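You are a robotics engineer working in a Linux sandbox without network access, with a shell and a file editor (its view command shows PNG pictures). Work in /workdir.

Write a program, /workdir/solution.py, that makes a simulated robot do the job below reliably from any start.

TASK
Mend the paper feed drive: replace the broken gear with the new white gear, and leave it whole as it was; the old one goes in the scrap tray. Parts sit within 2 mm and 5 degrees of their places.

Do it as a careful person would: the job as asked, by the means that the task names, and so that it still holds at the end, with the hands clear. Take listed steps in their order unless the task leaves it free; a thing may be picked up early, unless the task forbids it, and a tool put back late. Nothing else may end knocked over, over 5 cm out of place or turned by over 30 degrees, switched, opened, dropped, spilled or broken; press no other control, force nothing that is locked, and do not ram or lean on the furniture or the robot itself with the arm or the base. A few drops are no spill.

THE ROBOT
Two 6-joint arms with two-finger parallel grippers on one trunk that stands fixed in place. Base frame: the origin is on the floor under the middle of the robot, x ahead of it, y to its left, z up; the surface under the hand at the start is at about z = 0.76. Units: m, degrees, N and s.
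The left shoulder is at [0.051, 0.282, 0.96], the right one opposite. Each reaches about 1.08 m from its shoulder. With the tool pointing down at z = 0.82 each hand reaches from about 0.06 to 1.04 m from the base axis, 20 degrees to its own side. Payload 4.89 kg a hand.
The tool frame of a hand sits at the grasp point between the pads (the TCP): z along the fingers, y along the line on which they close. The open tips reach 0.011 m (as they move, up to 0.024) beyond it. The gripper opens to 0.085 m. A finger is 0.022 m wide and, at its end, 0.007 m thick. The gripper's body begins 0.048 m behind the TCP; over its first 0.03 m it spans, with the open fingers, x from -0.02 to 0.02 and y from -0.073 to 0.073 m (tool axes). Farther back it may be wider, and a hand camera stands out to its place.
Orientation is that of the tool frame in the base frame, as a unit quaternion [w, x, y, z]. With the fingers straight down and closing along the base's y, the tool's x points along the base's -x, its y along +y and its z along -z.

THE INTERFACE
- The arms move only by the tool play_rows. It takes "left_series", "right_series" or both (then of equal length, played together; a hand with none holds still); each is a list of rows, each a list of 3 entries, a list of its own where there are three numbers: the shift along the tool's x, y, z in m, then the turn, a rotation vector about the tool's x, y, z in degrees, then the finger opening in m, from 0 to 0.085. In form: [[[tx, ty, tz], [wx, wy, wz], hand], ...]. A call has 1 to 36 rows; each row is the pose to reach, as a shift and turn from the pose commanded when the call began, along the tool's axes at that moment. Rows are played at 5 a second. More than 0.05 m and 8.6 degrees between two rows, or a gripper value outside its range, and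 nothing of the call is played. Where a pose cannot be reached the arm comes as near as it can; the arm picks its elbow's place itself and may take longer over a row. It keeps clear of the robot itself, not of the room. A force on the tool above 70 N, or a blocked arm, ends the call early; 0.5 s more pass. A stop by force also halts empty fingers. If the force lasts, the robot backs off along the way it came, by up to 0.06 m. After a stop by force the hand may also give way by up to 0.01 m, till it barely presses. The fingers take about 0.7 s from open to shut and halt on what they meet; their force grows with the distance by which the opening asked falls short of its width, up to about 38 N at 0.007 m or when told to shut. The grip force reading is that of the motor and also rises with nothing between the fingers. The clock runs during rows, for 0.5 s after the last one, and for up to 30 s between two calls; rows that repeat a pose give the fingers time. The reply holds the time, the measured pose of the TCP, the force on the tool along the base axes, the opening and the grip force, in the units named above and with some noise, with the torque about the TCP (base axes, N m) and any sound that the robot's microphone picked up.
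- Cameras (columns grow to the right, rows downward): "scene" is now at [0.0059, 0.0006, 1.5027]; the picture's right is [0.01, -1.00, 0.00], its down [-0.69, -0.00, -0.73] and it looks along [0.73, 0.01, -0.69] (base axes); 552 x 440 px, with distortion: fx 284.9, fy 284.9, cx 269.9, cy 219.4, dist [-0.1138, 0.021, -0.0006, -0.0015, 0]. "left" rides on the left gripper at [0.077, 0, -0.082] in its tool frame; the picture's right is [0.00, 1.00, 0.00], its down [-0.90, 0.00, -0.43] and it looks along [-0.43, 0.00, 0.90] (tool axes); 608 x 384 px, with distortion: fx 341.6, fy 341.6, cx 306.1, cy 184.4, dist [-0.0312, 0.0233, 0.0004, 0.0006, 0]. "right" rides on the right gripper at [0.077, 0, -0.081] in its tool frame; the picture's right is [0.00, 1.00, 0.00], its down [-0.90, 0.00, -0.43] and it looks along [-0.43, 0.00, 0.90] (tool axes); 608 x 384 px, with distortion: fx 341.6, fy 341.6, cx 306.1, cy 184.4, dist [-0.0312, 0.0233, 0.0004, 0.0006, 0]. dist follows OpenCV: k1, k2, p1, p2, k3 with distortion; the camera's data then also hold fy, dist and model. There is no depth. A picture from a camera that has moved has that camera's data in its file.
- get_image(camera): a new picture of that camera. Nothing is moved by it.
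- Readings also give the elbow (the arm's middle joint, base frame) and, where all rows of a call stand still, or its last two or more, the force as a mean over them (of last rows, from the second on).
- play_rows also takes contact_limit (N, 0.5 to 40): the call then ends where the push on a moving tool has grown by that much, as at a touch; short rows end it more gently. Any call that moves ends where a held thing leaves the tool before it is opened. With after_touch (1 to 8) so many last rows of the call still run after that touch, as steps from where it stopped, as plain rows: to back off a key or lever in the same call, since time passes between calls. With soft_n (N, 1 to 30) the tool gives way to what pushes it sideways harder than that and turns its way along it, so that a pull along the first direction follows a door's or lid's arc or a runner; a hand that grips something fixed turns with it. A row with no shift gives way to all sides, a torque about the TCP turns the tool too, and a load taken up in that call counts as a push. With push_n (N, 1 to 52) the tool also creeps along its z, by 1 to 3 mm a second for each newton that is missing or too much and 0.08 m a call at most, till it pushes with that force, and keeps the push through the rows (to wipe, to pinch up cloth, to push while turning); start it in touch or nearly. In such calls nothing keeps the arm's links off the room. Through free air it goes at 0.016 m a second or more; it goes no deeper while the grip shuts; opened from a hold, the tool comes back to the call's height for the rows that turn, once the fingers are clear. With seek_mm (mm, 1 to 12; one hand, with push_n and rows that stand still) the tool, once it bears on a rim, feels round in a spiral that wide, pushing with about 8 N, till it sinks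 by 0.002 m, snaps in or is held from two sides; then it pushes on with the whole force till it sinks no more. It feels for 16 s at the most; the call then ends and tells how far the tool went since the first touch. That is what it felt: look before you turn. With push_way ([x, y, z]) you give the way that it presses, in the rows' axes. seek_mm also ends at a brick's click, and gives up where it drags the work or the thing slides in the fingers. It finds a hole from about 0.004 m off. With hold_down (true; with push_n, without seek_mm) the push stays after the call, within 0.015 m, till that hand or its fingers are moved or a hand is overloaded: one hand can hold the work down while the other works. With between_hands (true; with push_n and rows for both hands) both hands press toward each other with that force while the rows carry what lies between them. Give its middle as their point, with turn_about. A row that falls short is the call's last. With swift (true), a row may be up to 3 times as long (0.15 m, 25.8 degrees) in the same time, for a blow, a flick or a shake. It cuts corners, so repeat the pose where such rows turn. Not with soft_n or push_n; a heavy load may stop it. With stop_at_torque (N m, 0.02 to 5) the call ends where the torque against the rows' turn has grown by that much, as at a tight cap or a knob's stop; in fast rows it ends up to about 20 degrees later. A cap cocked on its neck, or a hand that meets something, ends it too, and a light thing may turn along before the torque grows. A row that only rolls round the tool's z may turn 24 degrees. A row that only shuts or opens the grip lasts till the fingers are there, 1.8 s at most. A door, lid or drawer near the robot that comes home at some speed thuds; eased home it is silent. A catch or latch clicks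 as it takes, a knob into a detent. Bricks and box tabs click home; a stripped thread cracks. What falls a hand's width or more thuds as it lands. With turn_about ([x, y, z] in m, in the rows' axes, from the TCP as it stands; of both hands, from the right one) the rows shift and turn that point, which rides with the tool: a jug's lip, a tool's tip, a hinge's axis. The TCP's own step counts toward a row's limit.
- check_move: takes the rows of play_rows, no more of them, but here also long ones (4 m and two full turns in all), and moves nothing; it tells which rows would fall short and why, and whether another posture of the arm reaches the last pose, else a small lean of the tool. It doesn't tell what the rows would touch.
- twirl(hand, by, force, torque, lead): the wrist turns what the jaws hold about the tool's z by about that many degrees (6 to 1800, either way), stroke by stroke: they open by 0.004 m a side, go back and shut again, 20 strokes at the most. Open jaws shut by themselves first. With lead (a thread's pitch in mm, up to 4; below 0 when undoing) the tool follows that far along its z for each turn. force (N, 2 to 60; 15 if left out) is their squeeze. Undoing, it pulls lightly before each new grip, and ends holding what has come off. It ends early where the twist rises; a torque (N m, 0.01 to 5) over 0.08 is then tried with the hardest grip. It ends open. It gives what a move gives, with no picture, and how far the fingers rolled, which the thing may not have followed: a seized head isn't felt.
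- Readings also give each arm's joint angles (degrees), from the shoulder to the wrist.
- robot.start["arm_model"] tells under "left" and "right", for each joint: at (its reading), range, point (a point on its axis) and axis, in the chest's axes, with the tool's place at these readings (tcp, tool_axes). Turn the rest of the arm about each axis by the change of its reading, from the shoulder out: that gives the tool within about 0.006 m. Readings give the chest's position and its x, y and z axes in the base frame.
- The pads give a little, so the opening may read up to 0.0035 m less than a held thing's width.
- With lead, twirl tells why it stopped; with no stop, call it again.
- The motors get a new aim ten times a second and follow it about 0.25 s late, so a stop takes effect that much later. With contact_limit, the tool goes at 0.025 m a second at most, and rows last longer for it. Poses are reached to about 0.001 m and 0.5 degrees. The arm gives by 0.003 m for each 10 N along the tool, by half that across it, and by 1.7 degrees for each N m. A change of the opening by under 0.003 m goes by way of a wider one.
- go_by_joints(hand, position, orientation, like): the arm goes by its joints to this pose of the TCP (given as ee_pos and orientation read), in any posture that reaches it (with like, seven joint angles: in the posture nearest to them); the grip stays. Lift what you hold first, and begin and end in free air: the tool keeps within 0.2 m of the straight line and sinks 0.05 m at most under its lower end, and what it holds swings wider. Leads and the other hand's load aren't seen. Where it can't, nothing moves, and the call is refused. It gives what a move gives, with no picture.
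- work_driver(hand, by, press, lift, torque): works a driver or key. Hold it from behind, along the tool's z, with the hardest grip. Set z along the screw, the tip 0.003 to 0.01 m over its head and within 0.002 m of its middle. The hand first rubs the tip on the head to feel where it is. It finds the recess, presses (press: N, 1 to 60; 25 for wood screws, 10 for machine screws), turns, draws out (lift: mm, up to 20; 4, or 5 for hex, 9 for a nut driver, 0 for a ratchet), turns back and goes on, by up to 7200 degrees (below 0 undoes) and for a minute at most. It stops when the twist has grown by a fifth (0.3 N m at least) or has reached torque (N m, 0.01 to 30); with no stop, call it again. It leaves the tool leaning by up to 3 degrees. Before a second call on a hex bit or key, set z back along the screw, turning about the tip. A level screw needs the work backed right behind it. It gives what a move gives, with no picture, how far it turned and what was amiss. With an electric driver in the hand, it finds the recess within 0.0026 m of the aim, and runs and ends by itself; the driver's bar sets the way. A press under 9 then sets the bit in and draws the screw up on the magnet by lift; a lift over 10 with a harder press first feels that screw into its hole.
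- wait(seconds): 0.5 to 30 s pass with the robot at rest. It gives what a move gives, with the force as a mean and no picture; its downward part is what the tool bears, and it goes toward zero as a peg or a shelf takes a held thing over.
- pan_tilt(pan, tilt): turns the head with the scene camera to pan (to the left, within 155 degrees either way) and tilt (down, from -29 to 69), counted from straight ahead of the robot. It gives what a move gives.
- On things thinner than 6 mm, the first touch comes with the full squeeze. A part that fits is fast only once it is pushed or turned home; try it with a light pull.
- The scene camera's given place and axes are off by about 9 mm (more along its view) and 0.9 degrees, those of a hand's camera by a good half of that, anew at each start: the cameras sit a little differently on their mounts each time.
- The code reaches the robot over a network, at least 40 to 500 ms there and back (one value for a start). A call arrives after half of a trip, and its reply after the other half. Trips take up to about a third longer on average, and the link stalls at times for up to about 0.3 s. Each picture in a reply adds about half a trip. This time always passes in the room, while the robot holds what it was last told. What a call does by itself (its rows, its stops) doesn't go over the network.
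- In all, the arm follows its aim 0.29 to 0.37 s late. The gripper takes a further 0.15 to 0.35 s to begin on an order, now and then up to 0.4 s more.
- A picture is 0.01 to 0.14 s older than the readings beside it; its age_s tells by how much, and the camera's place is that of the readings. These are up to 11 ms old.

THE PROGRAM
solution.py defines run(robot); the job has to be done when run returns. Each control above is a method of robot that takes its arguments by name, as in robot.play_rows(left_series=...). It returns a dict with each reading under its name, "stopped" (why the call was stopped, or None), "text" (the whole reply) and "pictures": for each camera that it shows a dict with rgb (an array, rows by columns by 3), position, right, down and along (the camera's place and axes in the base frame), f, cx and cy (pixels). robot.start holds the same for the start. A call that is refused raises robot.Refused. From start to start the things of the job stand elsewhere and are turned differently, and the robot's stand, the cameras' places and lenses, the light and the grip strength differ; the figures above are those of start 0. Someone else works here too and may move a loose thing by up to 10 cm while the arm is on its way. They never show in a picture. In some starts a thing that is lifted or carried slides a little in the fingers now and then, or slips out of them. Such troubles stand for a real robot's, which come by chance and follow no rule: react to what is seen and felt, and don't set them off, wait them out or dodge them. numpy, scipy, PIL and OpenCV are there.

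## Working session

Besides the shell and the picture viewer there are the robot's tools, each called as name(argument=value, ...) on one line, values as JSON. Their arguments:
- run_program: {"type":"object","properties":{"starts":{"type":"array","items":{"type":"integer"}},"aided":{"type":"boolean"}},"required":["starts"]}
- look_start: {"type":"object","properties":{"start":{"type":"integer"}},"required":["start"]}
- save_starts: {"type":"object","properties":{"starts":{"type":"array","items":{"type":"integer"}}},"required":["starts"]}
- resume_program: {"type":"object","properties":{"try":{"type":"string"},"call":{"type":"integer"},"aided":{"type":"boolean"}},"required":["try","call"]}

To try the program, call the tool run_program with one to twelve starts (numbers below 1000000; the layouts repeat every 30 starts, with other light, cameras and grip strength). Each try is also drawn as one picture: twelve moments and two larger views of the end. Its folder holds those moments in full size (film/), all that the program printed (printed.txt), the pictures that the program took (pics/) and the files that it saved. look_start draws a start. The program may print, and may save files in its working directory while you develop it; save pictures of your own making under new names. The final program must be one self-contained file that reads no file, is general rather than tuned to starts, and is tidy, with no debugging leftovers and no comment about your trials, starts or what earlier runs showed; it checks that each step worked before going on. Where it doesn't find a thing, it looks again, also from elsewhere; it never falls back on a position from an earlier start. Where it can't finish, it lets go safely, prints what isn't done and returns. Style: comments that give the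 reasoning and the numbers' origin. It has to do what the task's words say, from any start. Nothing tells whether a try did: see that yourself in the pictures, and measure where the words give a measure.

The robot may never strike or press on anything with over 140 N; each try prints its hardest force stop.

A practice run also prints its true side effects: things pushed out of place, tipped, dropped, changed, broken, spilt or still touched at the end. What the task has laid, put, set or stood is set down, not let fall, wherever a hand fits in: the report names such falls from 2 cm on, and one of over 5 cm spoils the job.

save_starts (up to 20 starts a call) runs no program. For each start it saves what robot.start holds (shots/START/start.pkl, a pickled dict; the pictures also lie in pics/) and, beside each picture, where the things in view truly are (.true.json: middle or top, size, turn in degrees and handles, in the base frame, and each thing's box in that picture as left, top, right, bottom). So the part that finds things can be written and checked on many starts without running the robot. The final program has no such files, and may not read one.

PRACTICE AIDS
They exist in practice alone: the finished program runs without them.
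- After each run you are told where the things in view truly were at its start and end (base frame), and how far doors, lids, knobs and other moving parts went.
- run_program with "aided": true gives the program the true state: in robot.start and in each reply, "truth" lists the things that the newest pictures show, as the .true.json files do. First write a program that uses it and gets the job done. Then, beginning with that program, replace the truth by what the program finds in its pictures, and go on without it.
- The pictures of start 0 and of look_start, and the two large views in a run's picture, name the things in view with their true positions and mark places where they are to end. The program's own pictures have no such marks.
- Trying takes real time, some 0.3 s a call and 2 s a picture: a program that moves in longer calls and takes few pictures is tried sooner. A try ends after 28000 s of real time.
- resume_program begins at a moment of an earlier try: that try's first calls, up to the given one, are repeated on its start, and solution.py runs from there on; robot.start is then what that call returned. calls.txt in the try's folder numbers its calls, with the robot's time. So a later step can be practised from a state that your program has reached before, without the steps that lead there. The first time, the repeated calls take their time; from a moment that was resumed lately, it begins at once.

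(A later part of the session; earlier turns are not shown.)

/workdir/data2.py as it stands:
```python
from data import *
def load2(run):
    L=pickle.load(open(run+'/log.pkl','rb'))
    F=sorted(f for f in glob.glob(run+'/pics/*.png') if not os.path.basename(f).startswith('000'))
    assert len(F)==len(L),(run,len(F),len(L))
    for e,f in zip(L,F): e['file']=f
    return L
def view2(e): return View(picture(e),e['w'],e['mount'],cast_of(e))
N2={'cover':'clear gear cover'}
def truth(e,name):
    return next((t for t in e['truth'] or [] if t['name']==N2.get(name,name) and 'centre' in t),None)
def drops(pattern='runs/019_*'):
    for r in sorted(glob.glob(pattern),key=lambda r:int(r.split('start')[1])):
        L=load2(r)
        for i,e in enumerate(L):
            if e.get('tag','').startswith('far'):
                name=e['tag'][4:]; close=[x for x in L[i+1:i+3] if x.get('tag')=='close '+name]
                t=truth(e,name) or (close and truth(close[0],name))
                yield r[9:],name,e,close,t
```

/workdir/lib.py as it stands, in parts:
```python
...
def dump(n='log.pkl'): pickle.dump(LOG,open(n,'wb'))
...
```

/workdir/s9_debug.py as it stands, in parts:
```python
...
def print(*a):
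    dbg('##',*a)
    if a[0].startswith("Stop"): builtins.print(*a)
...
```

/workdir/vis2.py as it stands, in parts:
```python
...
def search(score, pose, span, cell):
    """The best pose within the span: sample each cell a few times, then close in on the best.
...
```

```bash
cd /workdir; cat s3_arm.py; sed -n 1,260p s4_job.py
```

```text
# ---------------------------------------------------------------- the arms

class Setback(Exception):
    """A step did not go as planned; the transfer goes on from a fresh look."""


class Stuck(Exception):
    """Nothing more can be tried."""


def beside(points, columns):
    """For each point and column: how far (mm) the point is outside the column's plan, and how far along its x (m)."""
    x, y, yaw, half_x, half_y, radius, _, _ = columns.T
    dx, dy = points[:, :1] - x, points[:, 1:2] - y
    ahead, aside = dx * np.cos(yaw) + dy * np.sin(yaw), dy * np.cos(yaw) - dx * np.sin(yaw)
    u, v = np.abs(ahead) - half_x, np.abs(aside) - half_y
    return (np.where((u > 0) & (v > 0), np.hypot(u, v), np.maximum(u, v)) - radius) / MM, ahead


def rise(points, columns, near, over):
    """How far the points must rise to be `over` above all columns that are nearer than `near` (all in mm)."""
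    (gap, ahead), (half_x, _, _, slope, top) = beside(points, columns), columns.T[3:]
    top = top + slope * np.minimum(ahead + near * MM, half_x)
    return np.max((top - points[:, 2:]) / MM + over, where=gap < near, initial=0)


def between(stops, step):
    """Poses from stop to stop, at most `step` mm and 7 degrees apart. The heading never passes 180."""
    way, stops = [], [np.r_[pose.p, heading_of(pose), lean_of(pose), roll_of(pose)] for pose in stops]
    for a, b in zip(stops, stops[1:]):
        count = int(max(np.linalg.norm((b - a)[:3]) / MM / step, np.linalg.norm((b - a)[3:]) / 7)) + 1
        way += [Pose(each[:3], downward(*each[3:])) for each in np.linspace(a, b, count + 1)[1:]]
    return way


class Arm:
    """One arm. `aim` is the pose last commanded and `pose` the one measured; widths are in mm."""

    def __init__(self, robot, side):
        self.robot, self.side, self.sign = robot, side, 1 if side == "left" else -1
        self.note(robot.start)
        self.aim, self.opening = self.pose, 85
        self.mount, self.cast = np.zeros(6), None
        # The part held, the grip on it, and how often it failed to get to its seat in this grip.
        self.load, self.grip, self.misses = None, None, 0
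        self.heard = ""

    def note(self, reply):
        w, x, y, z = reply[self.side + "_orientation"]
        self.pose = Pose(reply[self.side + "_ee_pos"], Rotation.from_quat([x, y, z, w]).as_matrix())
        self.width, self.pull = reply[self.side + "_grip_width"] / MM, -reply[self.side + "_ft_force"][2]

    def reaches(self, tool, slack=0):
        """From the arm model: upper arm and forearm span 817 mm, of which 14 less `slack` are kept in hand.

        The wrist's joints lie 0.242 m behind the TCP, 0.133 m beside the arm's plane and 0.1 m apart;
        the first of them must stay 0.1 m above the table. With the fingers less than 32 degrees from
        pointing straight out of that plane, the hand folds against the arm."""
        wrist = tool.p - 0.242 * tool.R[:, 2] - (0.06, 0.42 * self.sign, 0.96)
        bearing = np.arctan2(wrist[1], wrist[0]) + self.sign * np.arcsin(min(1, 0.133 / np.hypot(*wrist[:2])))
        out = np.array([np.cos(bearing), np.sin(bearing), 0])
        left = np.cross(UP, out)
        joint = wrist - 0.1 * unit(np.cross(tool.R[:, 2], left))
        return (np.hypot(joint @ out, joint[2]) / MM < 817 - 14 + slack and abs(heading_of(tool)) < 137 + slack
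                and 0.96 + joint[2] > TABLE_Z + 0.1 - slack * MM
                and angle_between(tool.R[:, 2], self.sign * left) > 32 - slack / 4)

    def points(self, opening):
        """The hand, on its way from its present width to `opening`, and its load, in the tool frame."""
        if self.load:
            return np.vstack([hand_points(self.width, self.width), self.grip.pose.inv()(self.load.outline)])
        return hand_points(min(self.width, opening), max(self.width, opening))

    def height_over(self, tool):
        return (self.pose.p[2] - tool.p[2]) / MM

    def look(self):
        """A new view. The first is an overview of the table, and gives the camera's cast."""
        picture = self.robot.get_image(camera=self.side)["pictures"][self.side]
        if self.cast is None:
            self.cast = colour_cast(picture["rgb"])
        return View(picture, self.width, self.mount, self.cast)

    def play(self, poses, **options):
        """One call of play_rows. Returns whether all of it was played."""
        steps = [self.aim.step_to(pose) for pose in poses]
        rows = [[(step[:3] * MM).tolist(), step[3:].tolist(), self.opening * MM] for step in steps]
        reply = self.robot.play_rows(**{self.side + "_series": rows}, **options)
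        self.note(reply)
        self.heard += "".join(line for line in reply["text"].splitlines() if line.startswith("heard"))
        done = not reply["stopped"] and "out of reach" not in reply["text"]
        self.aim = poses[-1] if done and "push_n" not in options else self.pose
        if self.load:
            part, part.pose = self.load, self.pose * self.grip.pose.inv()
            if self.width < self.grip.width - 5 or "left the tool" in reply["text"]:
                self.load, part.lost, part.pose = None, True, part.pose.at_height_of(Pose(TABLE_Z * UP))
                raise Setback(f"the {part.name} slipped out of the fingers")
        return done

    def move(self, *goals, step=30, rest=1, **options):
        """Through the goals in rows of `step` mm, then `rest` rows to settle. Returns whether it got there."""
        stops = [self.aim, *goals]
        poses = between(stops, step) + stops[-1:] * rest
        return all(self.play(poses[i:i + 36], **options) for i in range(0, len(poses), 36))

    def align(self, tolerance):
        """The joints stick and slip by a millimetre or two: take most of what is left as the aim's error."""
        goal = self.aim
        for _ in range(3):
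            if self.pose.near(goal, tolerance, 0.7):
                break
            self.aim = goal.nudged(0.7 * goal.step_to(self.pose))
            self.move(goal, step=2)

    def spread(self, opening):
        self.opening = opening
        self.move(rest=3)


# ---------------------------------------------------------------- the job

HOVER = 44  # mm above a seat: 14 over the tallest shaft, and near enough to make out the teeth
# Table points to look at, the likeliest first: together they cover all that the arms reach.
LOOKOUTS = [(0.8, 0.3), (0.82, 0), (0.8, -0.3), (0.9, 0.1), (0.9, -0.1), (0.65, 0.15), (0.65, -0.15),
            (0.8, 0.5), (0.8, -0.5)]


class Goal(namedtuple("Goal", "support seats leeway pin push click aside", defaults=[0, 4, "", False])):
    """Where a part is to go: any of the `seats`, given as (cost, pose in the support's frame).

    `leeway` is how far it may be off: sideways and in height (mm), and in tilt (degrees); `pin` is the
    height of the shaft or posts that it slides down, `push` the force and `click` the sound that seat it.
    `aside` marks a place that only keeps the part out of the way: a free spot on the table does as well."""

    def holds(self, pose):
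        gaps = [(self.support.pose * seat).inv() * pose for _, seat in self.seats]
        return any(np.all(np.abs([np.hypot(*gap.p[:2]) / MM, gap.p[2] / MM, gap.tilt]) < self.leeway) for gap in gaps)

    def grip_cost(self, part, grip):
        """A push through a slanting or off-centre grip would swing the part in the fingers."""
        if self.pin and (abs(lean_of(grip.pose)) > 36 or np.hypot(*grip.pose(UP * 0.02)[:2]) > 30 * MM):
            return np.inf
        return 0

    def seats_for(self, part, grip):
        return self.seats


class Stand(Goal):
    """Bare table. It takes a part in nearly any grip, so here grips are changed and parts turned over."""

    def grip_cost(self, part, grip):
        return np.inf if part.rest(grip) is None else abs(part.rest(grip)) / 3

    def seats_for(self, part, grip):
        """As near to upright as the grip allows; the hand leans to the side, where it has most room."""
        tilted = Pose(R=turn(-grip.pose.R[:, 1], part.rest(grip)))
        points = tilted(part.outline)
        tilted.p -= (*points.mean(0)[:2], points[:, 2].min())
        ways = [flat(0, 0, 0, heading - heading_of(tilted * grip.pose)) * tilted for heading in (90, -90)]
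        return [(cost, seat * way) for cost, seat in self.seats for way in ways]


def spun(cost, seat, extra=0):
    """A gear's seat at every turn; any but the given one costs `extra`."""
    return [(cost + extra * (spin != 0), seat * flat(0, 0, 0, spin)) for spin in Gear.spins]


def backed(tool, way=HOVER):
    return tool.nudged((0, 0, -way, 0, 0, 0))


class Job:
    def __init__(self, robot):
        self.arms = [Arm(robot, "left"), Arm(robot, "right")]
        self.arm = self.arms[1]
        self.supports = self.drive, self.board, self.tray = Drive(), Board(), Tray()
        self.parts = self.cover, self.blue, self.broken, self.white = (
            Cover(), Gear("blue gear", BLUE, 56, 13.2, 18, 27),
            Gear("broken gear", BEIGE, 50, 6.8, 11.7, 22), Gear("white gear", WHITE, 50, 6.8, 11.7, 22))
        self.part, self.overviews = self.cover, []  # the part being worked on; the first views of the table

    # ------------------------------------------------------------ getting about

    def columns(self, without=None, floor=0):
        """All that is known to stand on the table, which counts as `floor` mm higher than it is."""
        things = [thing for thing in self.supports + self.parts if thing.pose and thing is not without]
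        columns = np.array([column(Pose(UP * TABLE_Z), 2000, 2000, 0, floor)]
                           + [each for thing in things for each in thing.columns()])
        # A dropped part may lie on top of anything.
        columns[1:, -1] += 45 * MM * self.part.lost
        return columns

    def route(self, stops, opening):
        """The way through the stops, ramping up and down at 45 degrees over whatever stands in it.

        A load goes low, so that a fall is short."""
        arm = self.arm
        way, points = [arm.aim] + between([arm.aim, *stops], 20 if arm.load else 40), arm.points(opening)
        columns = self.columns(arm.load, 32 if arm.load else 70)
        needs = np.array([rise(pose(points), columns, 15, 14) for pose in way])
        along = np.cumsum([np.hypot(*(b.p - a.p)[:2]) / MM for a, b in zip(way[:1] + way, way)])
        return list(map(Pose.raised, way, np.max(needs - np.abs(along[:, None] - along), axis=1)))

    def travel(self, goal, opening=85):
        arm, way = self.arm, self.route([goal], opening)
        if not all(arm.reaches(pose, 14) for pose in way):
            # A leaning hand swings its wrist wide as it turns; it does so upright and nearer to the robot instead.
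            heading = (heading_of(arm.aim) + heading_of(goal)) / 2
            way = self.route([Pose((arm.aim.p + goal.p) / 2 - (0.12, 0, 0), downward(heading)), goal], opening)
        arm.opening = 0 if arm.load else opening
        if not arm.move(*way, goal, step=24 if arm.load else 48, rest=2):
            arm.misses += 1
            raise Setback(f"the {arm.side} arm did not get through")

    def park(self):
        self.travel(Pose((0.5, 0.5 * self.arm.sign, 1.08), downward(0)))

    def use(self, arm):
        """Only one arm is over the table at a time."""
        if arm is not self.arm:
            self.park()
            self.arm = arm

    def viewpoint(self, arm, point, distance, heading):
        """A pose from which the arm's camera looks at the point, with the least lean; None if there is none.

        A load fills the picture from its middle on, so the point is then kept 11 degrees away from that."""
        columns = self.columns(arm.load, (point[2] - TABLE_Z) / MM + 30)
        sight = CAMERA(np.array([0, -0.2 * bool(arm.load), 1]) * distance)
        for lean in range(0, 45, 5):
            R = downward(heading * arm.sign, lean)
            tool = Pose(point - R @ sight, R)
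            tool = tool.raised(rise(tool(arm.points(85)), columns, 25, 20))
            if arm.reaches(tool):
                return tool
        return None

    def views(self, arm, point, distance, headings):
        """Views of the point from those headings that the arm can reach."""
        views = []
        for tool in filter(None, [self.viewpoint(arm, point, distance, heading) for heading in headings]):
            self.use(arm)
            self.travel(tool)
            views.append(arm.look())
        return views

    def look_at(self, point, distance, headings=(0,)):
        """The same, by the arm that reaches more of them."""
        arms = [self.arm] + [arm for arm in self.arms if arm is not self.arm and not self.arm.load]
        arm = max(arms, key=lambda arm: sum(bool(self.viewpoint(arm, point, distance, each)) for each in headings))
        return self.views(arm, point, distance, headings)

    def look_around(self, near):
        """One view after another: round the pose `near` first, then all over the table."""
        for point in ([near.p[:2]] if near else []) + LOOKOUTS:
            yield from self.look_at(np.array([*point, TABLE_Z]), 0.36)

    # ------------------------------------------------------------ finding things

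    def survey(self):
        """Find drive, board and tray; the drive's parts are at their seats, the white gear on a peg."""
        for arm, points in zip(self.arms, (LOOKOUTS[:2], LOOKOUTS[2:3])):
            views = [view for point in points for view in self.views(arm, np.array([*point, TABLE_Z]), 0.5, [0])]
            if not self.drive.pose:
                self.locate(self.drive, views)
                for part, seat in ((self.cover, Pose()), (self.blue, Drive.LAST), (self.broken, Drive.MIDDLE)):
                    part.pose = self.drive.pose * seat
            self.calibrate(arm)
            for view in views:
                view.remount(arm.mount)
            self.overviews += views
        self.locate(self.tray, self.overviews)
        self.drive.measure_room(self.overviews, self.tray)
        view = self.locate(self.board, self.overviews)
        whiteness, pegs = view.coloured(WHITE), [self.board.pose * peg for peg in Board.PEGS]
        self.white.pose = max(pegs, key=lambda peg: view.sample(view.project(peg(circle(12, 12))), whiteness).sum())

    def locate(self, support, views=()):
        """Find a support, in the views at hand or in new ones; a doubtful find gets a closer look."""
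        def spot(views):
            return best([(None, 0, None)] + [(*support.spot(view), view) for view in views])

        more = self.look_around(support.pose)
        while views is not None:
            pose, score, view = spot(views)
            if 0.4 < score < support.sure:
                pose, score, view = spot(self.look_at(pose.p, 0.28))
            if score >= support.sure:
                self.shift(support, pose, view)
                return view
            views = next(([view] for view in more), None)
        raise Stuck(f"the {support.name} is not to be seen")

    def shift(self, support, pose, view=None):
        """Take a support's new pose, turned as little as its symmetry allows; what stands on it goes along.

        A step too big for a measuring error means that someone has moved it, with or without its parts."""
        if support.pose:
            turned = pose.yaw - support.pose.yaw
            pose = pose * flat(0, 0, 0, wrap(turned, support.symmetry) - turned)
            for part in self.parts:
                if part.pose and part is not self.arm.load and support.bears(part):
                    if support is self.drive or support.is_at(pose):
                        part.pose = pose * support.pose.inv() * part.pose
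                    else:
                        part.pose, part.lost = (part.glimpses(view) + [part.pose])[0].at_height_of(part.pose), True
        support.pose = pose

    def calibrate(self, arm):
        """The camera's stated place is some 5 mm off, too much for a 4 mm shaft; the drive serves as a gauge."""
        for headings in ((0, -45, -90, -125), (-110, -70, -25, 20, 60)):
            views = self.views(arm, self.drive.pose.p, 0.19, headings)
            if len(views) > 1:
                mount, pose, share = self.drive.calibrate(views)
                if share > 0.6:
                    arm.mount = mount
                    self.shift(self.drive, pose)
                    return
        raise Stuck(f"the {arm.side} camera cannot make out the drive")

    def find(self, part):
        """Look for a part that is not where it was: each thing like it gets a close look from all round."""
        for view in self.look_around(part.pose):
            for support in (self.board, self.tray):
                pose, score = support.spot(view)
                if score >= support.sure:
                    self.shift(support, pose, view)
            others = [other.pose for other in self.parts if other is not part and not other.lost]
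            for guess in part.glimpses(view):
                views = self.look_at(guess.p, part.distance, (125, 50, 0, -70, -125))
                pose, share = part.identify(views, guess) if views else (None, 0)
                if share > SURE and not any(pose.near(other, 4, 181) for other in others):
                    part.pose, part.lost = pose, False
                    if part is self.cover and pose.tilt < 60 and not self.feels_roof():
                        part.pose = pose * OVER.raised(36) * flat(0, 0, 0, 180)  # it rolls over its long side
                    return
        raise Stuck(f"the {part.name} is not to be seen")

    def feels_roof(self):
        """The clear cover looks the same upside down; but then shut fingers sink into it."""
        arm = self.arm
        tool = Pose(self.cover.pose((0, 0, 26 * MM)) - arm.aim.R[:, 2] * tip_reach(0) * MM, arm.aim.R)
        self.travel(backed(tool), 0)
        free = arm.move(tool, step=2, contact_limit=3)
        arm.move(backed(tool), step=8)
        return not free

    # ------------------------------------------------------------ planning
    # Costs only rank choices: one unit is about 5 degrees of slant, 45 of turn or 50 mm of way.

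    def bare_table(self, part):
        """The goal of standing free on the table, near the drive, with room for the fingers.

        After a miss, chance comes into the costs, so that the same spot is not tried for ever."""
        columns, seats = self.columns(part), []
        half_x, half_y = part.outline.max(0)[:2] / MM + (28, 15)
        patch = lattice(np.linspace(-half_x, half_x, 12), np.linspace(-half_y, half_y, 16), 1)
        spots = [flat(x, y, -Drive.level) for x, y in product(range(-210, 1, 15), range(-450, 451, 15))]
        patches = np.array([(self.drive.pose * spot)(patch) for spot in spots])
        for spot, points, bare in zip(spots, patches, bareness(self.overviews, patches)):
            if bare > 0.92 and not rise(points, columns, 4, 0):
                cost = np.hypot(*spot.p[:2]) / 0.05 + 2 * bool(rise(points, columns, 18, 0))
                seats.append((cost + 3 * self.arm.misses * RANDOM.random(), spot))
        return Stand(self.drive, sorted(seats, key=lambda seat: seat[0])[:60], (30, 18, 10), aside=True)

    def lies_free(self, part):
        """Is its plan clear of all else on the table?"""
        return beside(part.pose(part.outline), self.columns(part)[1:])[0].min() > 5

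    def free_peg(self, part):
        """The goal of a peg near the drive. The gear needs 47 mm to the next part, the fingers like 70."""
        seats = []
        for peg in Board.PEGS:
            place = self.board.pose(peg.p)
            room = min(np.hypot(*(other.pose.p - place)[:2]) for other in self.parts if other is not part) / MM
            if room > 47:
```

```bash
cd /workdir; sed -n 260,560p s4_job.py
```

```text
            if room > 47:
                seats += spun(np.linalg.norm(place - self.drive.pose.p) / 0.1 + max(0, 70 - room), peg)
        return Goal(self.board, seats, (5, 3, 5), 10, 6, aside=True)

    def scrap(self, part):
        """The goal of lying in the tray, either way up."""
        return Goal(self.tray, spun(0, Pose()) + spun(0, OVER.raised(part.height)), (50, 25, 181))

    def home(self, part):
        """The goal of a part's seat in the drive. Blue gear and cover go back turned as they were, if they can.

        Shafts and posts hold a part true, so `exact` only has to allow for the pictures' error."""
        exact = 3, 2.5, 4
        return {self.white: Goal(self.drive, spun(0, Drive.MIDDLE), exact, 24.5, 6),
                self.blue: Goal(self.drive, spun(0, Drive.LAST, extra=4), exact, 30, 6),
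                self.cover: Goal(self.drive, [(0, Pose()), (12, flat(0, 0, 0, 180))], exact, 7, 15, "snap")}[part]

    def seat_for(self, arm, part, goal, grip, columns, heading, slack=0):
        """The cheapest of the goal's seats for a part in this grip, and its cost; turning the wrist costs."""
        choices, points = [], hand_points(grip.width, grip.opening)
        for cost, seat in goal.seats_for(part, grip):
            tool = goal.support.pose * seat * grip.pose
            choices.append((cost + abs(heading_of(tool) - heading) / 45 + self.strain(arm, tool), tool, seat))
        for cost, tool, seat in sorted(choices, key=lambda choice: choice[0]):
            if self.fits(arm, tool, points, columns, slack):
                return cost, seat
        return np.inf, None

    @staticmethod
    def strain(arm, tool):
        """A hand works best with its camera to its own side: that leaves it the most reach over the drive."""
        return abs(heading_of(tool) + 90 * arm.sign) / 90

    @staticmethod
    def fits(arm, tool, points, columns, slack=0):
        """Can the arm work at this pose without touching anything, and leave it both upward and backward?"""
        approach = (backed(tool, way) for way in (0, HOVER / 2, HOVER))
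        return (workable(lean_of(tool))
                and all(arm.reaches(pose, slack) for pose in (tool, tool.raised(HOVER), backed(tool)))
                and not any(rise(pose(points), columns, 1.5 - slack / 2, 1 - slack) for pose in approach))

    def plan(self, part, goal, whim, slack):
        """The cheapest (arm, grip) that suits both ends, or None. `whim` adds chance to the costs."""
        columns, plan, least = self.columns(part), None, np.inf
        grips = [(cost + goal.grip_cost(part, grip), grip, part.pose * grip.pose) for cost, grip in part.grips()]
        choices = [(cost + 6 * (arm is not self.arm) + self.strain(arm, tool) + whim * RANDOM.random(), arm, grip, tool)
                   for cost, grip, tool in grips for arm in self.arms]
        for cost, arm, grip, tool in sorted(choices, key=lambda choice: choice[0]):
            if cost + min((seat[0] for seat in goal.seats), default=np.inf) >= least:
                break
            if self.fits(arm, tool, hand_points(grip.width, grip.opening), columns, slack):
                cost += self.seat_for(arm, part, goal, grip, columns, heading_of(tool))[0]
                if cost < least:
                    plan, least = (arm, grip), cost
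        return plan

    # ------------------------------------------------------------ handling
    # Contact limits of 3 to 10 N stand clear of the force reading's noise of about 1 N, and harm no gear.

    def bring(self, part, aim, set_down=False):
        """Take the part to the goal that `aim` works out and see it there, whatever goes amiss on the way."""
        self.part = part
        for attempt in range(20):
            try:
                if part.lost:
                    self.find(part)
                goal = aim(part)
                if not self.arm.load:
                    if (set_down and goal.holds(part.pose)) or (goal.aside and self.lies_free(part)):
                        return
                    set_down = False
                    self.take(part, goal, whim=attempt // 2)
                set_down = self.put(part, goal)
            except Setback as setback:
                print(f"Going on from a fresh look: {setback}.")
            except Stuck:
                if part.lost or self.arm.load or goal.click or not goal.holds(part.pose):
                    raise
                return  # It fell where it was to go, and cannot be gripped again.
        raise Stuck(f"the {part.name} would not go to its place")

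    def take(self, part, goal, whim):
        """Where no grip suits the goal too, one will do for the table; the last resorts are a push and a tight grip."""
        def plan_with(slack):
            return self.plan(part, goal, whim, slack) or self.plan(part, self.bare_table(part), whim, slack)

        plan = plan_with(0)
        if not plan and not any(support.bears(part) for support in self.supports) and self.push_aside(part):
            raise Setback(f"the {part.name} had to be pushed into the open")
        plan = plan or plan_with(2)
        if not plan:
            raise Stuck(f"there is no way to grip the {part.name}")
        arm, grip = plan
        self.use(arm)
        self.travel(backed(part.pose * grip.pose), grip.opening)
        arm.align(3)
        expected = part.pose
        # Against the plate the clear cover hardly shows; there the drive gives its place, and the grip is the check.
        if not (part is self.cover and self.home(part).holds(expected)):
            self.sight(part, part.standing)
        if part.lost or not part.pose.near(expected, 5, 5):
            raise Setback(f"the {part.name} has moved")
        tool = part.pose * grip.pose
        if arm.move(backed(tool), tool, step=5, contact_limit=10):
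            arm.align(1.4)
            arm.spread(0)
        if abs(arm.width - grip.width) > 3.5 or arm.opening:  # the pads give by 3.5 mm at most
            arm.spread(grip.opening)
            arm.move(backed(arm.aim), step=8)
            part.lost = True
            raise Setback(f"the fingers did not get round the {part.name}")
        # The pads draw it to their middle. The first 12 mm are slow: the cover unsnaps, a gear leaves its mesh.
        grip.pose = Pose(arm.pose.inv()(part.pose.p) * (1, 0, 1), grip.pose.R.T).inv()
        arm.load, arm.grip, arm.misses = part, grip, 0
        clear = Pose(self.drive.way_out(part)) * arm.aim
        if not (arm.move(clear.raised(12), step=3, rest=0) and arm.move(clear.raised(HOVER), step=8)):
            self.let_go()
            raise Setback(f"the {part.name} would not come up")

    def push_aside(self, part):
        """Shut fingers push a hemmed-in part to where a grip is free. Returns whether they could.

        A push of 70 mm takes an end of the cover out from beside the drive."""
        here, columns, points, hand = part.pose, self.columns(part), part.pose(part.outline), hand_points(0, 0)
        middle = np.r_[points.mean(0)[:2], TABLE_Z]

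        def room(shift):
            return min(beside(points + share * shift, columns[1:])[0].min() for share in (0.5, 1))

        shifts = sorted(flat(0, 0, 0, here.yaw)(circle(70, 0, 12)), key=room, reverse=True)
        for shift, arm, heading in product(shifts, (self.arm, *self.arms), (0, 90, -90)):
            # The tips start 18 mm behind it and pass 8 mm over the table, clear of the drive's base and the board.
            start = middle + unit(shift) * (np.min((points - middle) @ unit(shift)) - 18 * MM)
            tools = [Pose(start + share * shift, downward(heading)).raised(tip_reach(0) + 8)
                     for share in np.linspace(0, 1.15, 5)]
            part.pose = Pose(shift) * here
            if (room(shift) > min(room(0), 0) - 4 and bareness(self.overviews, points + shift) > 0.5
                    and all(self.fits(arm, tool, hand, columns) for tool in tools)
                    and self.plan(part, self.bare_table(part), 0, 0)):
                part.lost = True
                self.use(arm)
                self.travel(backed(tools[0]), 0)
                arm.move(tools[0], tools[-1], step=5, contact_limit=6)
                arm.move(backed(Pose(-0.1 * shift) * arm.aim), step=8)
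                return True
        part.pose = here
        return False

    def sight(self, part, measure):
        pose, share = measure(self.arm.look())
        part.pose, part.lost = (pose, False) if share > SURE else (part.pose, True)

    def check_grip(self):
        """See whether the load has slid in the fingers. Returns the view.

        A small difference is as likely to be the picture's error as the grip's, so it counts half."""
        arm, view = self.arm, self.arm.look()
        pose, share = arm.load.held(view)
        if share > SURE:
            step = arm.load.pose.step_to(pose)
            arm.load.pose = arm.load.pose.nudged(step / 2 if pose.near(arm.load.pose, 2.5, 2.5) else step)
            arm.grip.pose = arm.load.pose.inv() * arm.pose
        return view

    def put(self, part, goal):
        """Set the load down at the goal or, if this grip will not do, on the table. Returns whether at the goal."""
        arm, wanted = self.arm, goal
        seat = arm.misses < 2 and self.seat_for_load(goal, 5)
        if not seat:
            # Where it has slid up the fingers, their tips meet the table first; it may then drop up to 17 mm.
            goal = self.bare_table(part)
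            seat = self.seat_for_load(goal, 5) or self.seat_for_load(goal, 18)
        if not seat:
            raise Stuck(f"there is nowhere to set the {part.name} down")
        self.travel((goal.support.pose * seat * arm.grip.pose).raised(HOVER))
        arm.align(3)
        view = self.check_grip()
        for gear in self.parts[1:]:
            view.hide(gear.pose(gear.outline))
        pose = goal.support.refine(view)
        if not goal.support.is_at(pose):
            self.locate(goal.support)
            raise Setback(f"the {goal.support.name} has moved")
        self.shift(goal.support, pose, view)
        place = goal.support.pose * seat
        if not self.lower(place, goal):
            arm.misses += 1
            arm.move(arm.aim.raised(HOVER - (part.pose.p[2] - place.p[2]) / MM), step=5)
            raise Setback(f"the {part.name} did not go home")
        self.let_go()
        if goal.click:
            part.pose = place
        else:
            self.sight(part, part.placed)
        if part.pose.tilt < 2.5 and abs(part.pose.p[2] - place.p[2]) < 2 * MM:
            part.pose = flat(*part.pose.p / MM, part.pose.yaw).at_height_of(place)
        return goal is wanted

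    def seat_for_load(self, goal, slack):
        """The slack keeps a grip that is a little off its plan from ruling out the planned seat."""
        arm, part = self.arm, self.arm.load
        if goal.grip_cost(part, arm.grip) == np.inf:
            return None
        return self.seat_for(arm, part, goal, arm.grip, self.columns(part), heading_of(arm.aim), slack)[1]

    def lower(self, place, goal):
        """Down by touch. Returns whether the load can be let go of there.

        What stops on top of its shaft or posts is felt into place, in a 4 mm spiral. A gear that is half
        way down its shaft slides the rest by itself, should the finger tips meet the plate first."""
        arm, part = self.arm, self.arm.load
        tool, arm.heard = place * arm.grip.pose, ""
        free = arm.move(tool.at_height_of(arm.aim), tool.raised(goal.pin + 5), step=4, rest=2, contact_limit=5)
        if free:
            arm.align(1 if goal.pin else 3)
            free = arm.move(tool.raised(goal.pin - 14), step=1.5, contact_limit=goal.push)
        if not goal.pin:
            return abs(arm.height_over(tool)) < goal.leeway[1]
        if not free and arm.height_over(tool) > goal.pin - 4:
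            arm.move(rest=3, push_n=10, seek_mm=4, push_way=(-arm.aim.R[2]).tolist())
        if arm.height_over(tool) > 1 or goal.click not in arm.heard:
            arm.move(arm.aim.at_height_of(tool).raised(-goal.push / 2), step=3, contact_limit=1.5 * goal.push)
        if goal.click:
            return goal.click in arm.heard or self.holds_fast()
        if abs(arm.height_over(tool)) > 2:
            self.check_grip()
        return goal.holds(part.pose.at_height_of(place)) and part.pose.p[2] - place.p[2] < goal.pin / 2 * MM

    def holds_fast(self):
        """A light pull: what has snapped in does not come along."""
        arm, seated = self.arm, self.arm.pose
        for _ in range(20):
            if arm.pull > 3 or arm.height_over(seated) > 2:
                break
            arm.move(arm.aim.raised(0.6), rest=2)
        return arm.pull > 3

    def let_go(self):
        arm, self.arm.load = self.arm, None
        arm.spread(arm.grip.opening)
        arm.move(backed(arm.aim), step=8, rest=2)

    # ------------------------------------------------------------ the repair

    def steps(self):
        return [("find the things", self.survey),
                ("take the cover off", partial(self.bring, self.cover, self.bare_table)),
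                ("take the blue gear off", partial(self.bring, self.blue, self.free_peg)),
                ("scrap the broken gear", partial(self.bring, self.broken, self.scrap)),
                ("fit the white gear", partial(self.bring, self.white, self.home)),
                ("refit the blue gear", partial(self.bring, self.blue, self.home)),
                ("refit the cover", partial(self.bring, self.cover, self.home)),
                ("check the scrap tray", self.check_tray)]

    def check_tray(self):
        """The tray is loose: if someone has moved it meanwhile, the broken gear may not be in it any more."""
        self.locate(self.tray)
        self.bring(self.broken, self.scrap, set_down=True)

    def withdraw(self):
        """Hands clear. A part still in the fingers is set down first: on bare table, else right below."""
        part = self.arm.load
        try:
            if part:
                self.put(part, self.bare_table(part))
        except (Setback, Stuck):
            if self.arm.load:
                self.arm.move(self.arm.aim.raised((TABLE_Z - part.pose.p[2]) / MM - 12), step=3, contact_limit=4)
                self.let_go()
        self.park()


def run(robot):
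    job = Job(robot)
    to_do = job.steps()
    try:
        while to_do:
            name, step = to_do[0]
            step()
            print(f"Done: {name}.")
            del to_do[0]
    except (Setback, Stuck, robot.Refused) as trouble:
        print(f"Stopping, because {trouble}. Not done: {', '.join(name for name, _ in to_do)}.")
    try:
        job.withdraw()
    except (Setback, robot.Refused) as trouble:
        print(f"The hand is not clear of the bench, because {trouble}.")
```

```bash
cd /workdir; ls runs | tail -30; cat s9_debug.py; cat s9_drop.py; cat eps.py; cat t_gl.py; cat mkresume.py
```

```text
049_start1024
049_start1025
049_start1026
049_start1027
049_start1028
049_start1029
050_start1014
051_start209
051_start210
051_start211
051_start212
051_start213
051_start214
051_start215
051_start216
051_start217
051_start218
052_start217
053_start217
054_start217
055_start219
055_start220
055_start221
055_start222
055_start223
055_start224
055_start225
055_start226
055_start227
055_start228

# ================================================================ development only
import builtins, pickle, time, traceback
np.set_printoptions(suppress=True, linewidth=220, precision=1, floatmode='fixed')
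LOG=[]; TRUTH={}; STATE=dict(n=0,job=None,calls=0)
NAMES={'cover':'clear gear cover','blue gear':'blue gear','broken gear':'broken gear','white gear':'white gear','peg board':'gear peg board','scrap tray':'scrap tray'}
def dbg(*a):
    with open('debug.txt','a') as f: builtins.print(*a,file=f)
def print(*a):
    dbg('##',*a)
    if a[0].startswith("Stop"): builtins.print(*a)
def true_err(name,pose):
    t=TRUTH.get(NAMES.get(name))
    if not t or not pose: return ''
    h={'cover':18,'blue gear':13.5,'broken gear':11,'white gear':11}.get(name,0)
    e=(pose((0,0,h*MM))-t['centre'])/MM
    return 'err %s true tilt %s yaw %s'%(e if h else e[:2],t['tilt'],t['yaw']+90)
def ps(p): return 'None' if not p else '%s yaw %.1f tilt %.1f'%(p.p/MM,p.yaw,p.tilt)
class Spy:
    def __init__(s,robot): s.r=robot; s.start=robot.start; s.Refused=robot.Refused
    def play_rows(s,**k):
        STATE['calls']+=1; r=s.r.play_rows(**k); STATE['reply']=r; return r
    def get_image(s,camera):
        STATE['calls']+=1; r=s.r.get_image(camera=camera); STATE['n']+=1
        for t in r.get('truth') or []:
            if 'centre' in t: TRUTH[t['name']]=t
        job=STATE['job']; arm=job.arm
        LOG.append(dict(n=STATE['n'],side=camera,w=arm.width,mount=arm.mount,cast=arm.cast,pic={k:v for k,v in r['pictures'][camera].items() if k!='rgb'},truth=r.get('truth'),
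            by=[f.name for f in traceback.extract_stack()[-7:-2]],
            poses={t.name:(t.pose.p,t.pose.R) for t in job.parts+job.supports if t.pose},after={}))
        return r
def wrap_method(cls,name,after):
    f=getattr(cls,name)
    def g(self,*a,**k):
        t=time.process_time(); r=f(self,*a,**k); after(self,r,time.process_time()-t,*a,**k); return r
    setattr(cls,name,g)
def _play(arm,r,t,poses,**o):
    R=STATE['reply']
    extra=[l[:70] for l in R['text'].split('\n') if not l.startswith(('left_','right_','chest','head','time_s','left joints','right joints'))]
    dbg('   ',STATE['calls'],arm.side[0],traceback.extract_stack()[-5].name,traceback.extract_stack()[-6].name,'t%.0f'%R['time_s'],len(poses),arm.pose.p/MM,'h%.0f'%heading_of(arm.pose),'e',(arm.pose.p-poses[-1].p)/MM,'F',np.array(R[arm.side+'_ft_force']),'w%.1f'%arm.width,*extra)
wrap_method(Arm,'play',_play)
def _measure(kind):
    def f(self,r,t,*a):
        pose,share=r
        if LOG and pose: LOG[-1]['after'][self.name]=(pose.p,pose.R,share)
        dbg('  pic',STATE['n'],kind,self.name,ps(pose),'share %.2f'%share,'step',self.pose.step_to(pose) if pose else '',true_err(self.name,pose),'%.1fs'%t)
    return f
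for c in (Gear,Cover):
    for k in ('standing','placed','held','identify'):
        if hasattr(c,k): wrap_method(c,k,_measure(k))
    if hasattr(c,'glimpses'): wrap_method(c,'glimpses',lambda s,r,t,*a:dbg('  pic',STATE['n'],'glimpses',s.name,[(g.p/MM).round().tolist() for g in r],TRUTH.get(NAMES[s.name],{}).get('centre'),'%.1fs'%t))
for c in (Board,Tray): wrap_method(c,'refine',lambda s,r,t,*a:dbg('  pic',STATE['n'],'refine',s.name,ps(r),s.pose.step_to(r) if r else '',true_err(s.name,r)))
wrap_method(Support,'spot',lambda s,r,t,*a:dbg('  spot',s.name,'%.2f'%r[1],ps(r[0]),true_err(s.name,r[0])))
wrap_method(Drive,'calibrate',lambda s,r,t,v:dbg('  CAL',len(v),r[0],ps(r[1]),'share %.2f'%r[2],'%.1fs'%t))
wrap_method(Job,'plan',lambda s,r,t,part,*a:dbg('PLAN',part.name,'none' if not r else ' '.join(map(str,(r[0].side,'h%.0f'%heading_of(part.pose*r[1].pose),type(a[0]).__name__,'lean%.0f'%lean_of(part.pose*r[1].pose),'roll%.0f'%roll_of(part.pose*r[1].pose),'rho%.0f'%lean_of(r[1].pose),r[1].pose.p/MM,'w%.0f/%.0f'%(r[1].width,r[1].opening)))),'%.1fs'%t))
wrap_method(Job,'__init__',lambda s,r,t,*a:STATE.update(job=s))
_run=run
def run(robot):
    try: _run(Spy(robot))
    finally: pickle.dump(LOG,open('log.pkl','wb'))
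wrap_method(Gear,'silhouette',lambda s,r,t,*a:dbg('  pic',STATE['n'],'SILH',s.name,ps(r[0]),'%.2f'%r[1],true_err(s.name,r[0])))

# simulated slips: the fingers open for a moment on the way
DROP=dict(rng=None,done=set(),step=0)
CHANCE=[0.25,0.6,0.35,0.6,0.5,0.2,0]
_travel=Job.travel; _bring=Job.bring
def bring(self,part,goal,**k):
    if DROP['rng'] is None: DROP['rng']=np.random.default_rng(int(abs(self.board.pose.p[0])*1e7))
    DROP['armed']=DROP['rng'].random()<CHANCE[DROP['step']]
    _bring(self,part,goal,**k); DROP['step']+=1
def travel(self,goal,opening=85):
    arm=self.arm
    if arm.load and DROP['armed']:
        DROP['armed']=False; rng=DROP['rng']; part=arm.load
        way=between([arm.aim,goal],10); _travel(self,Pose(np.r_[rng.normal(0,0.003,2),0])*way[int(np.clip(rng.uniform(*WHERE),0,1)*(len(way)-1))])
        arm.load=None; arm.opening=85; d=unit((goal.p-arm.aim.p)*(1,1,0))
        arm.move(Pose(arm.aim.p+d*0.03*rng.uniform(0,1)+UP*0.035,arm.aim.R),step=5,rest=2)
        part.lost=True; part.pose=part.pose.at_height_of(Pose(TABLE_Z*UP)); arm.look(); dbg('## DROP',part.name,ps(part.pose),{k:v for k,v in TRUTH[NAMES[part.name]].items() if k in('centre','tilt','yaw')})
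        raise Setback('dropped')
    _travel(self,goal,opening)
WHERE=(-0.5,1.5)
Job.travel=travel; Job.bring=bring
"""all logged identify episodes of gears, with truth"""
from data2 import *
import re
def episodes(pats=('runs/0[3-4]*',)):
    for r in sorted(sum([glob.glob(p) for p in pats],[])):
        if not os.path.exists(r+'/log.pkl') or not os.path.exists(r+'/debug.txt'): continue
        txt=open(r+'/debug.txt').read()
        if 'identify' not in txt: continue
        try: L=load2(r)
        except AssertionError: continue
        if not L or 'cast' not in L[0]: continue
        last=None;k=0
        for l in txt.split('\n'):
            m=re.match(r'  pic (\d+) glimpses (\w+ gear) (\[\[.*?\]\])',l)
            if m: last=int(m.group(1)); G=eval(m.group(3)); k=0
            m=re.match(r'  pic (\d+) identify (\w+ gear) .* share ([\d.]+)',l)
            if m and last:
                n=int(m.group(1)); name=m.group(2); es=L[last:n]; last=n
                t=next((truth(x,name) for x in L[n-1::-1] if truth(x,name)),None)
                if es and t and k<len(G): yield r[5:],name,es,np.array(G[k])*MM,t,float(m.group(3))
                k+=1
if __name__=='__main__':
    E=list(episodes()); print(len(E))
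    from collections import Counter
    print(Counter((n,np.hypot(*(g-t['centre'])[:2])<0.04,s>0.5) for r,n,es,g,t,s in E))
    print(Counter(10*round(t['tilt']/10) for r,n,es,g,t,s in E))
    for r,n,es,g,t,s in E:
        if s<=0.5 and np.hypot(*(g-t['centre'])[:2])<0.04: print(r,n,es[0]['n'],len(es),t['centre'],t['tilt'],s)
from data2 import *
import time,sys
P={g.name:g for g in (Gear("blue gear", BLUE, 56, 13.2, 18, 27),Gear("broken gear", BEIGE, 50, 6.8, 11.7, 22), Gear("white gear", WHITE, 50, 6.8, 11.7, 22))}
def peaks(g,view,at):
    grid=lattice(np.arange(-150,151,4),np.arange(-150,151,4),0)+(*at[:2],0.79)
    probes=np.vstack([circle(10,0,6),circle(15,0,10),circle(30,0,16)])
    m=cv2.GaussianBlur(view.coloured(g.colour),(0,0),1.5)
    f=view.sample(view.project(grid[:,None]+probes),m)
    s=f[:,:16].mean(1)-f[:,16:].mean(1)
    out=[]
    while s.max()>0.25 and len(out)<5:
        i=s.argmax(); out.append((grid[i],s[i])); s[np.linalg.norm(grid-grid[i],axis=1)<0.04]=0
    return out
for r,name,e,close,t in drops():
    if not t or name=='cover': continue
    g=P[name]; v=view2(e); c=np.array(t['centre']); last=e['poses'][name][0]
    ps=sorted(v.patches(g.colour,0.79,(500,3000)),key=lambda p:np.linalg.norm(p-last))
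    print(r.ljust(8),name[:5],'z%.0f'%(c[2]/MM),'moved %3.0f'%(np.linalg.norm((c-last)[:2])/MM),'patches',[int(np.linalg.norm((p-c)[:2])/MM) for p in ps],'peaks',[(int(np.linalg.norm((p-c)[:2])/MM),round(float(s),2)) for p,s in peaks(g,v,last)])
"""mkresume.py RUN picture step lost : state as it was at that picture"""
import pickle,sys,numpy as np
run,n,step,lost=sys.argv[1],int(sys.argv[2]),int(sys.argv[3]),sys.argv[4]
L=pickle.load(open(f'runs/{run}/log.pkl','rb')); e=L[n-1]
poses={k:(p.tolist(),R.tolist()) for k,(p,R) in e['poses'].items()}
mounts={x['side']:(x['mount'].tolist()) for x in L}
casts={x['side']:x['cast'].tolist() for x in L if x['cast'] is not None}
from state import restore
room=restore(run).drive.room.tolist()
open('s9_state.py','w').write(f'''
POSES={poses}
MOUNTS={mounts}
CASTS={casts}
def steps(self):
    def state():
        for t in self.parts+self.supports: t.pose=Pose(*POSES[t.name])
        for a in self.arms: a.mount=np.array(MOUNTS[a.side]); a.cast=np.array(CASTS[a.side],np.float32)
        self.arm=self.arms[{int(e['side']=='right')}]; self.part=self.{lost}; self.part.lost=True; self.drive.room=np.array({room})
        self.overviews=[v for p in LOOKOUTS[:3] for v in self.look_at(np.array([*p,TABLE_Z]),0.5)]
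    return [("state",state)]+_steps(self)[{step}:]
_steps=Job.steps; Job.steps=steps
''')
```

```bash
cd /workdir; cp s2_things.py old/s2_pre24.py; cp s4_job.py old/s4_pre24.py; cat data2.py; cat > t_gl2.py <<'EOF'
"""all logged glimpses of gears with truth"""
from data2 import *
import re,pickle
out=[]
for r in sorted(glob.glob('runs/0[3-5]*')):
    if not os.path.exists(r+'/log.pkl') or not os.path.exists(r+'/debug.txt'): continue
    txt=open(r+'/debug.txt').read()
    if not re.search(r'glimpses \w+ gear',txt): continue
    try: L=load2(r)
    except AssertionError: continue
    if not L or 'cast' not in L[0]: continue
    for l in txt.split('\n'):
        m=re.match(r'  pic (\d+) glimpses (\w+ gear)',l)
        if m:
            n=int(m.group(1)); name=m.group(2); e=L[n-1]; t=truth(e,name)
            out.append((r[5:],n,name,e,t))
print(len(out), sum(bool(o[4]) for o in out))
from collections import Counter
print(Counter((o[2],bool(o[4])) for o in out))
pickle.dump(out,open('gl.pkl','wb'))
EOF
python3 t_gl2.py
```

```text
from data import *
def load2(run):
    L=pickle.load(open(run+'/log.pkl','rb'))
    F=sorted(f for f in glob.glob(run+'/pics/*.png') if not os.path.basename(f).startswith('000'))
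    assert len(F)==len(L),(run,len(F),len(L))
    for e,f in zip(L,F): e['file']=f
    return L
def view2(e): return View(picture(e),e['w'],e['mount'],cast_of(e))
N2={'cover':'clear gear cover'}
def truth(e,name):
    return next((t for t in e['truth'] or [] if t['name']==N2.get(name,name) and 'centre' in t),None)
def drops(pattern='runs/019_*'):
    for r in sorted(glob.glob(pattern),key=lambda r:int(r.split('start')[1])):
        L=load2(r)
        for i,e in enumerate(L):
            if e.get('tag','').startswith('far'):
                name=e['tag'][4:]; close=[x for x in L[i+1:i+3] if x.get('tag')=='close '+name]
                t=truth(e,name) or (close and truth(close[0],name))
                yield r[9:],name,e,close,t
193 193
Counter({('blue gear', True): 95, ('white gear', True): 67, ('broken gear', True): 31})
```

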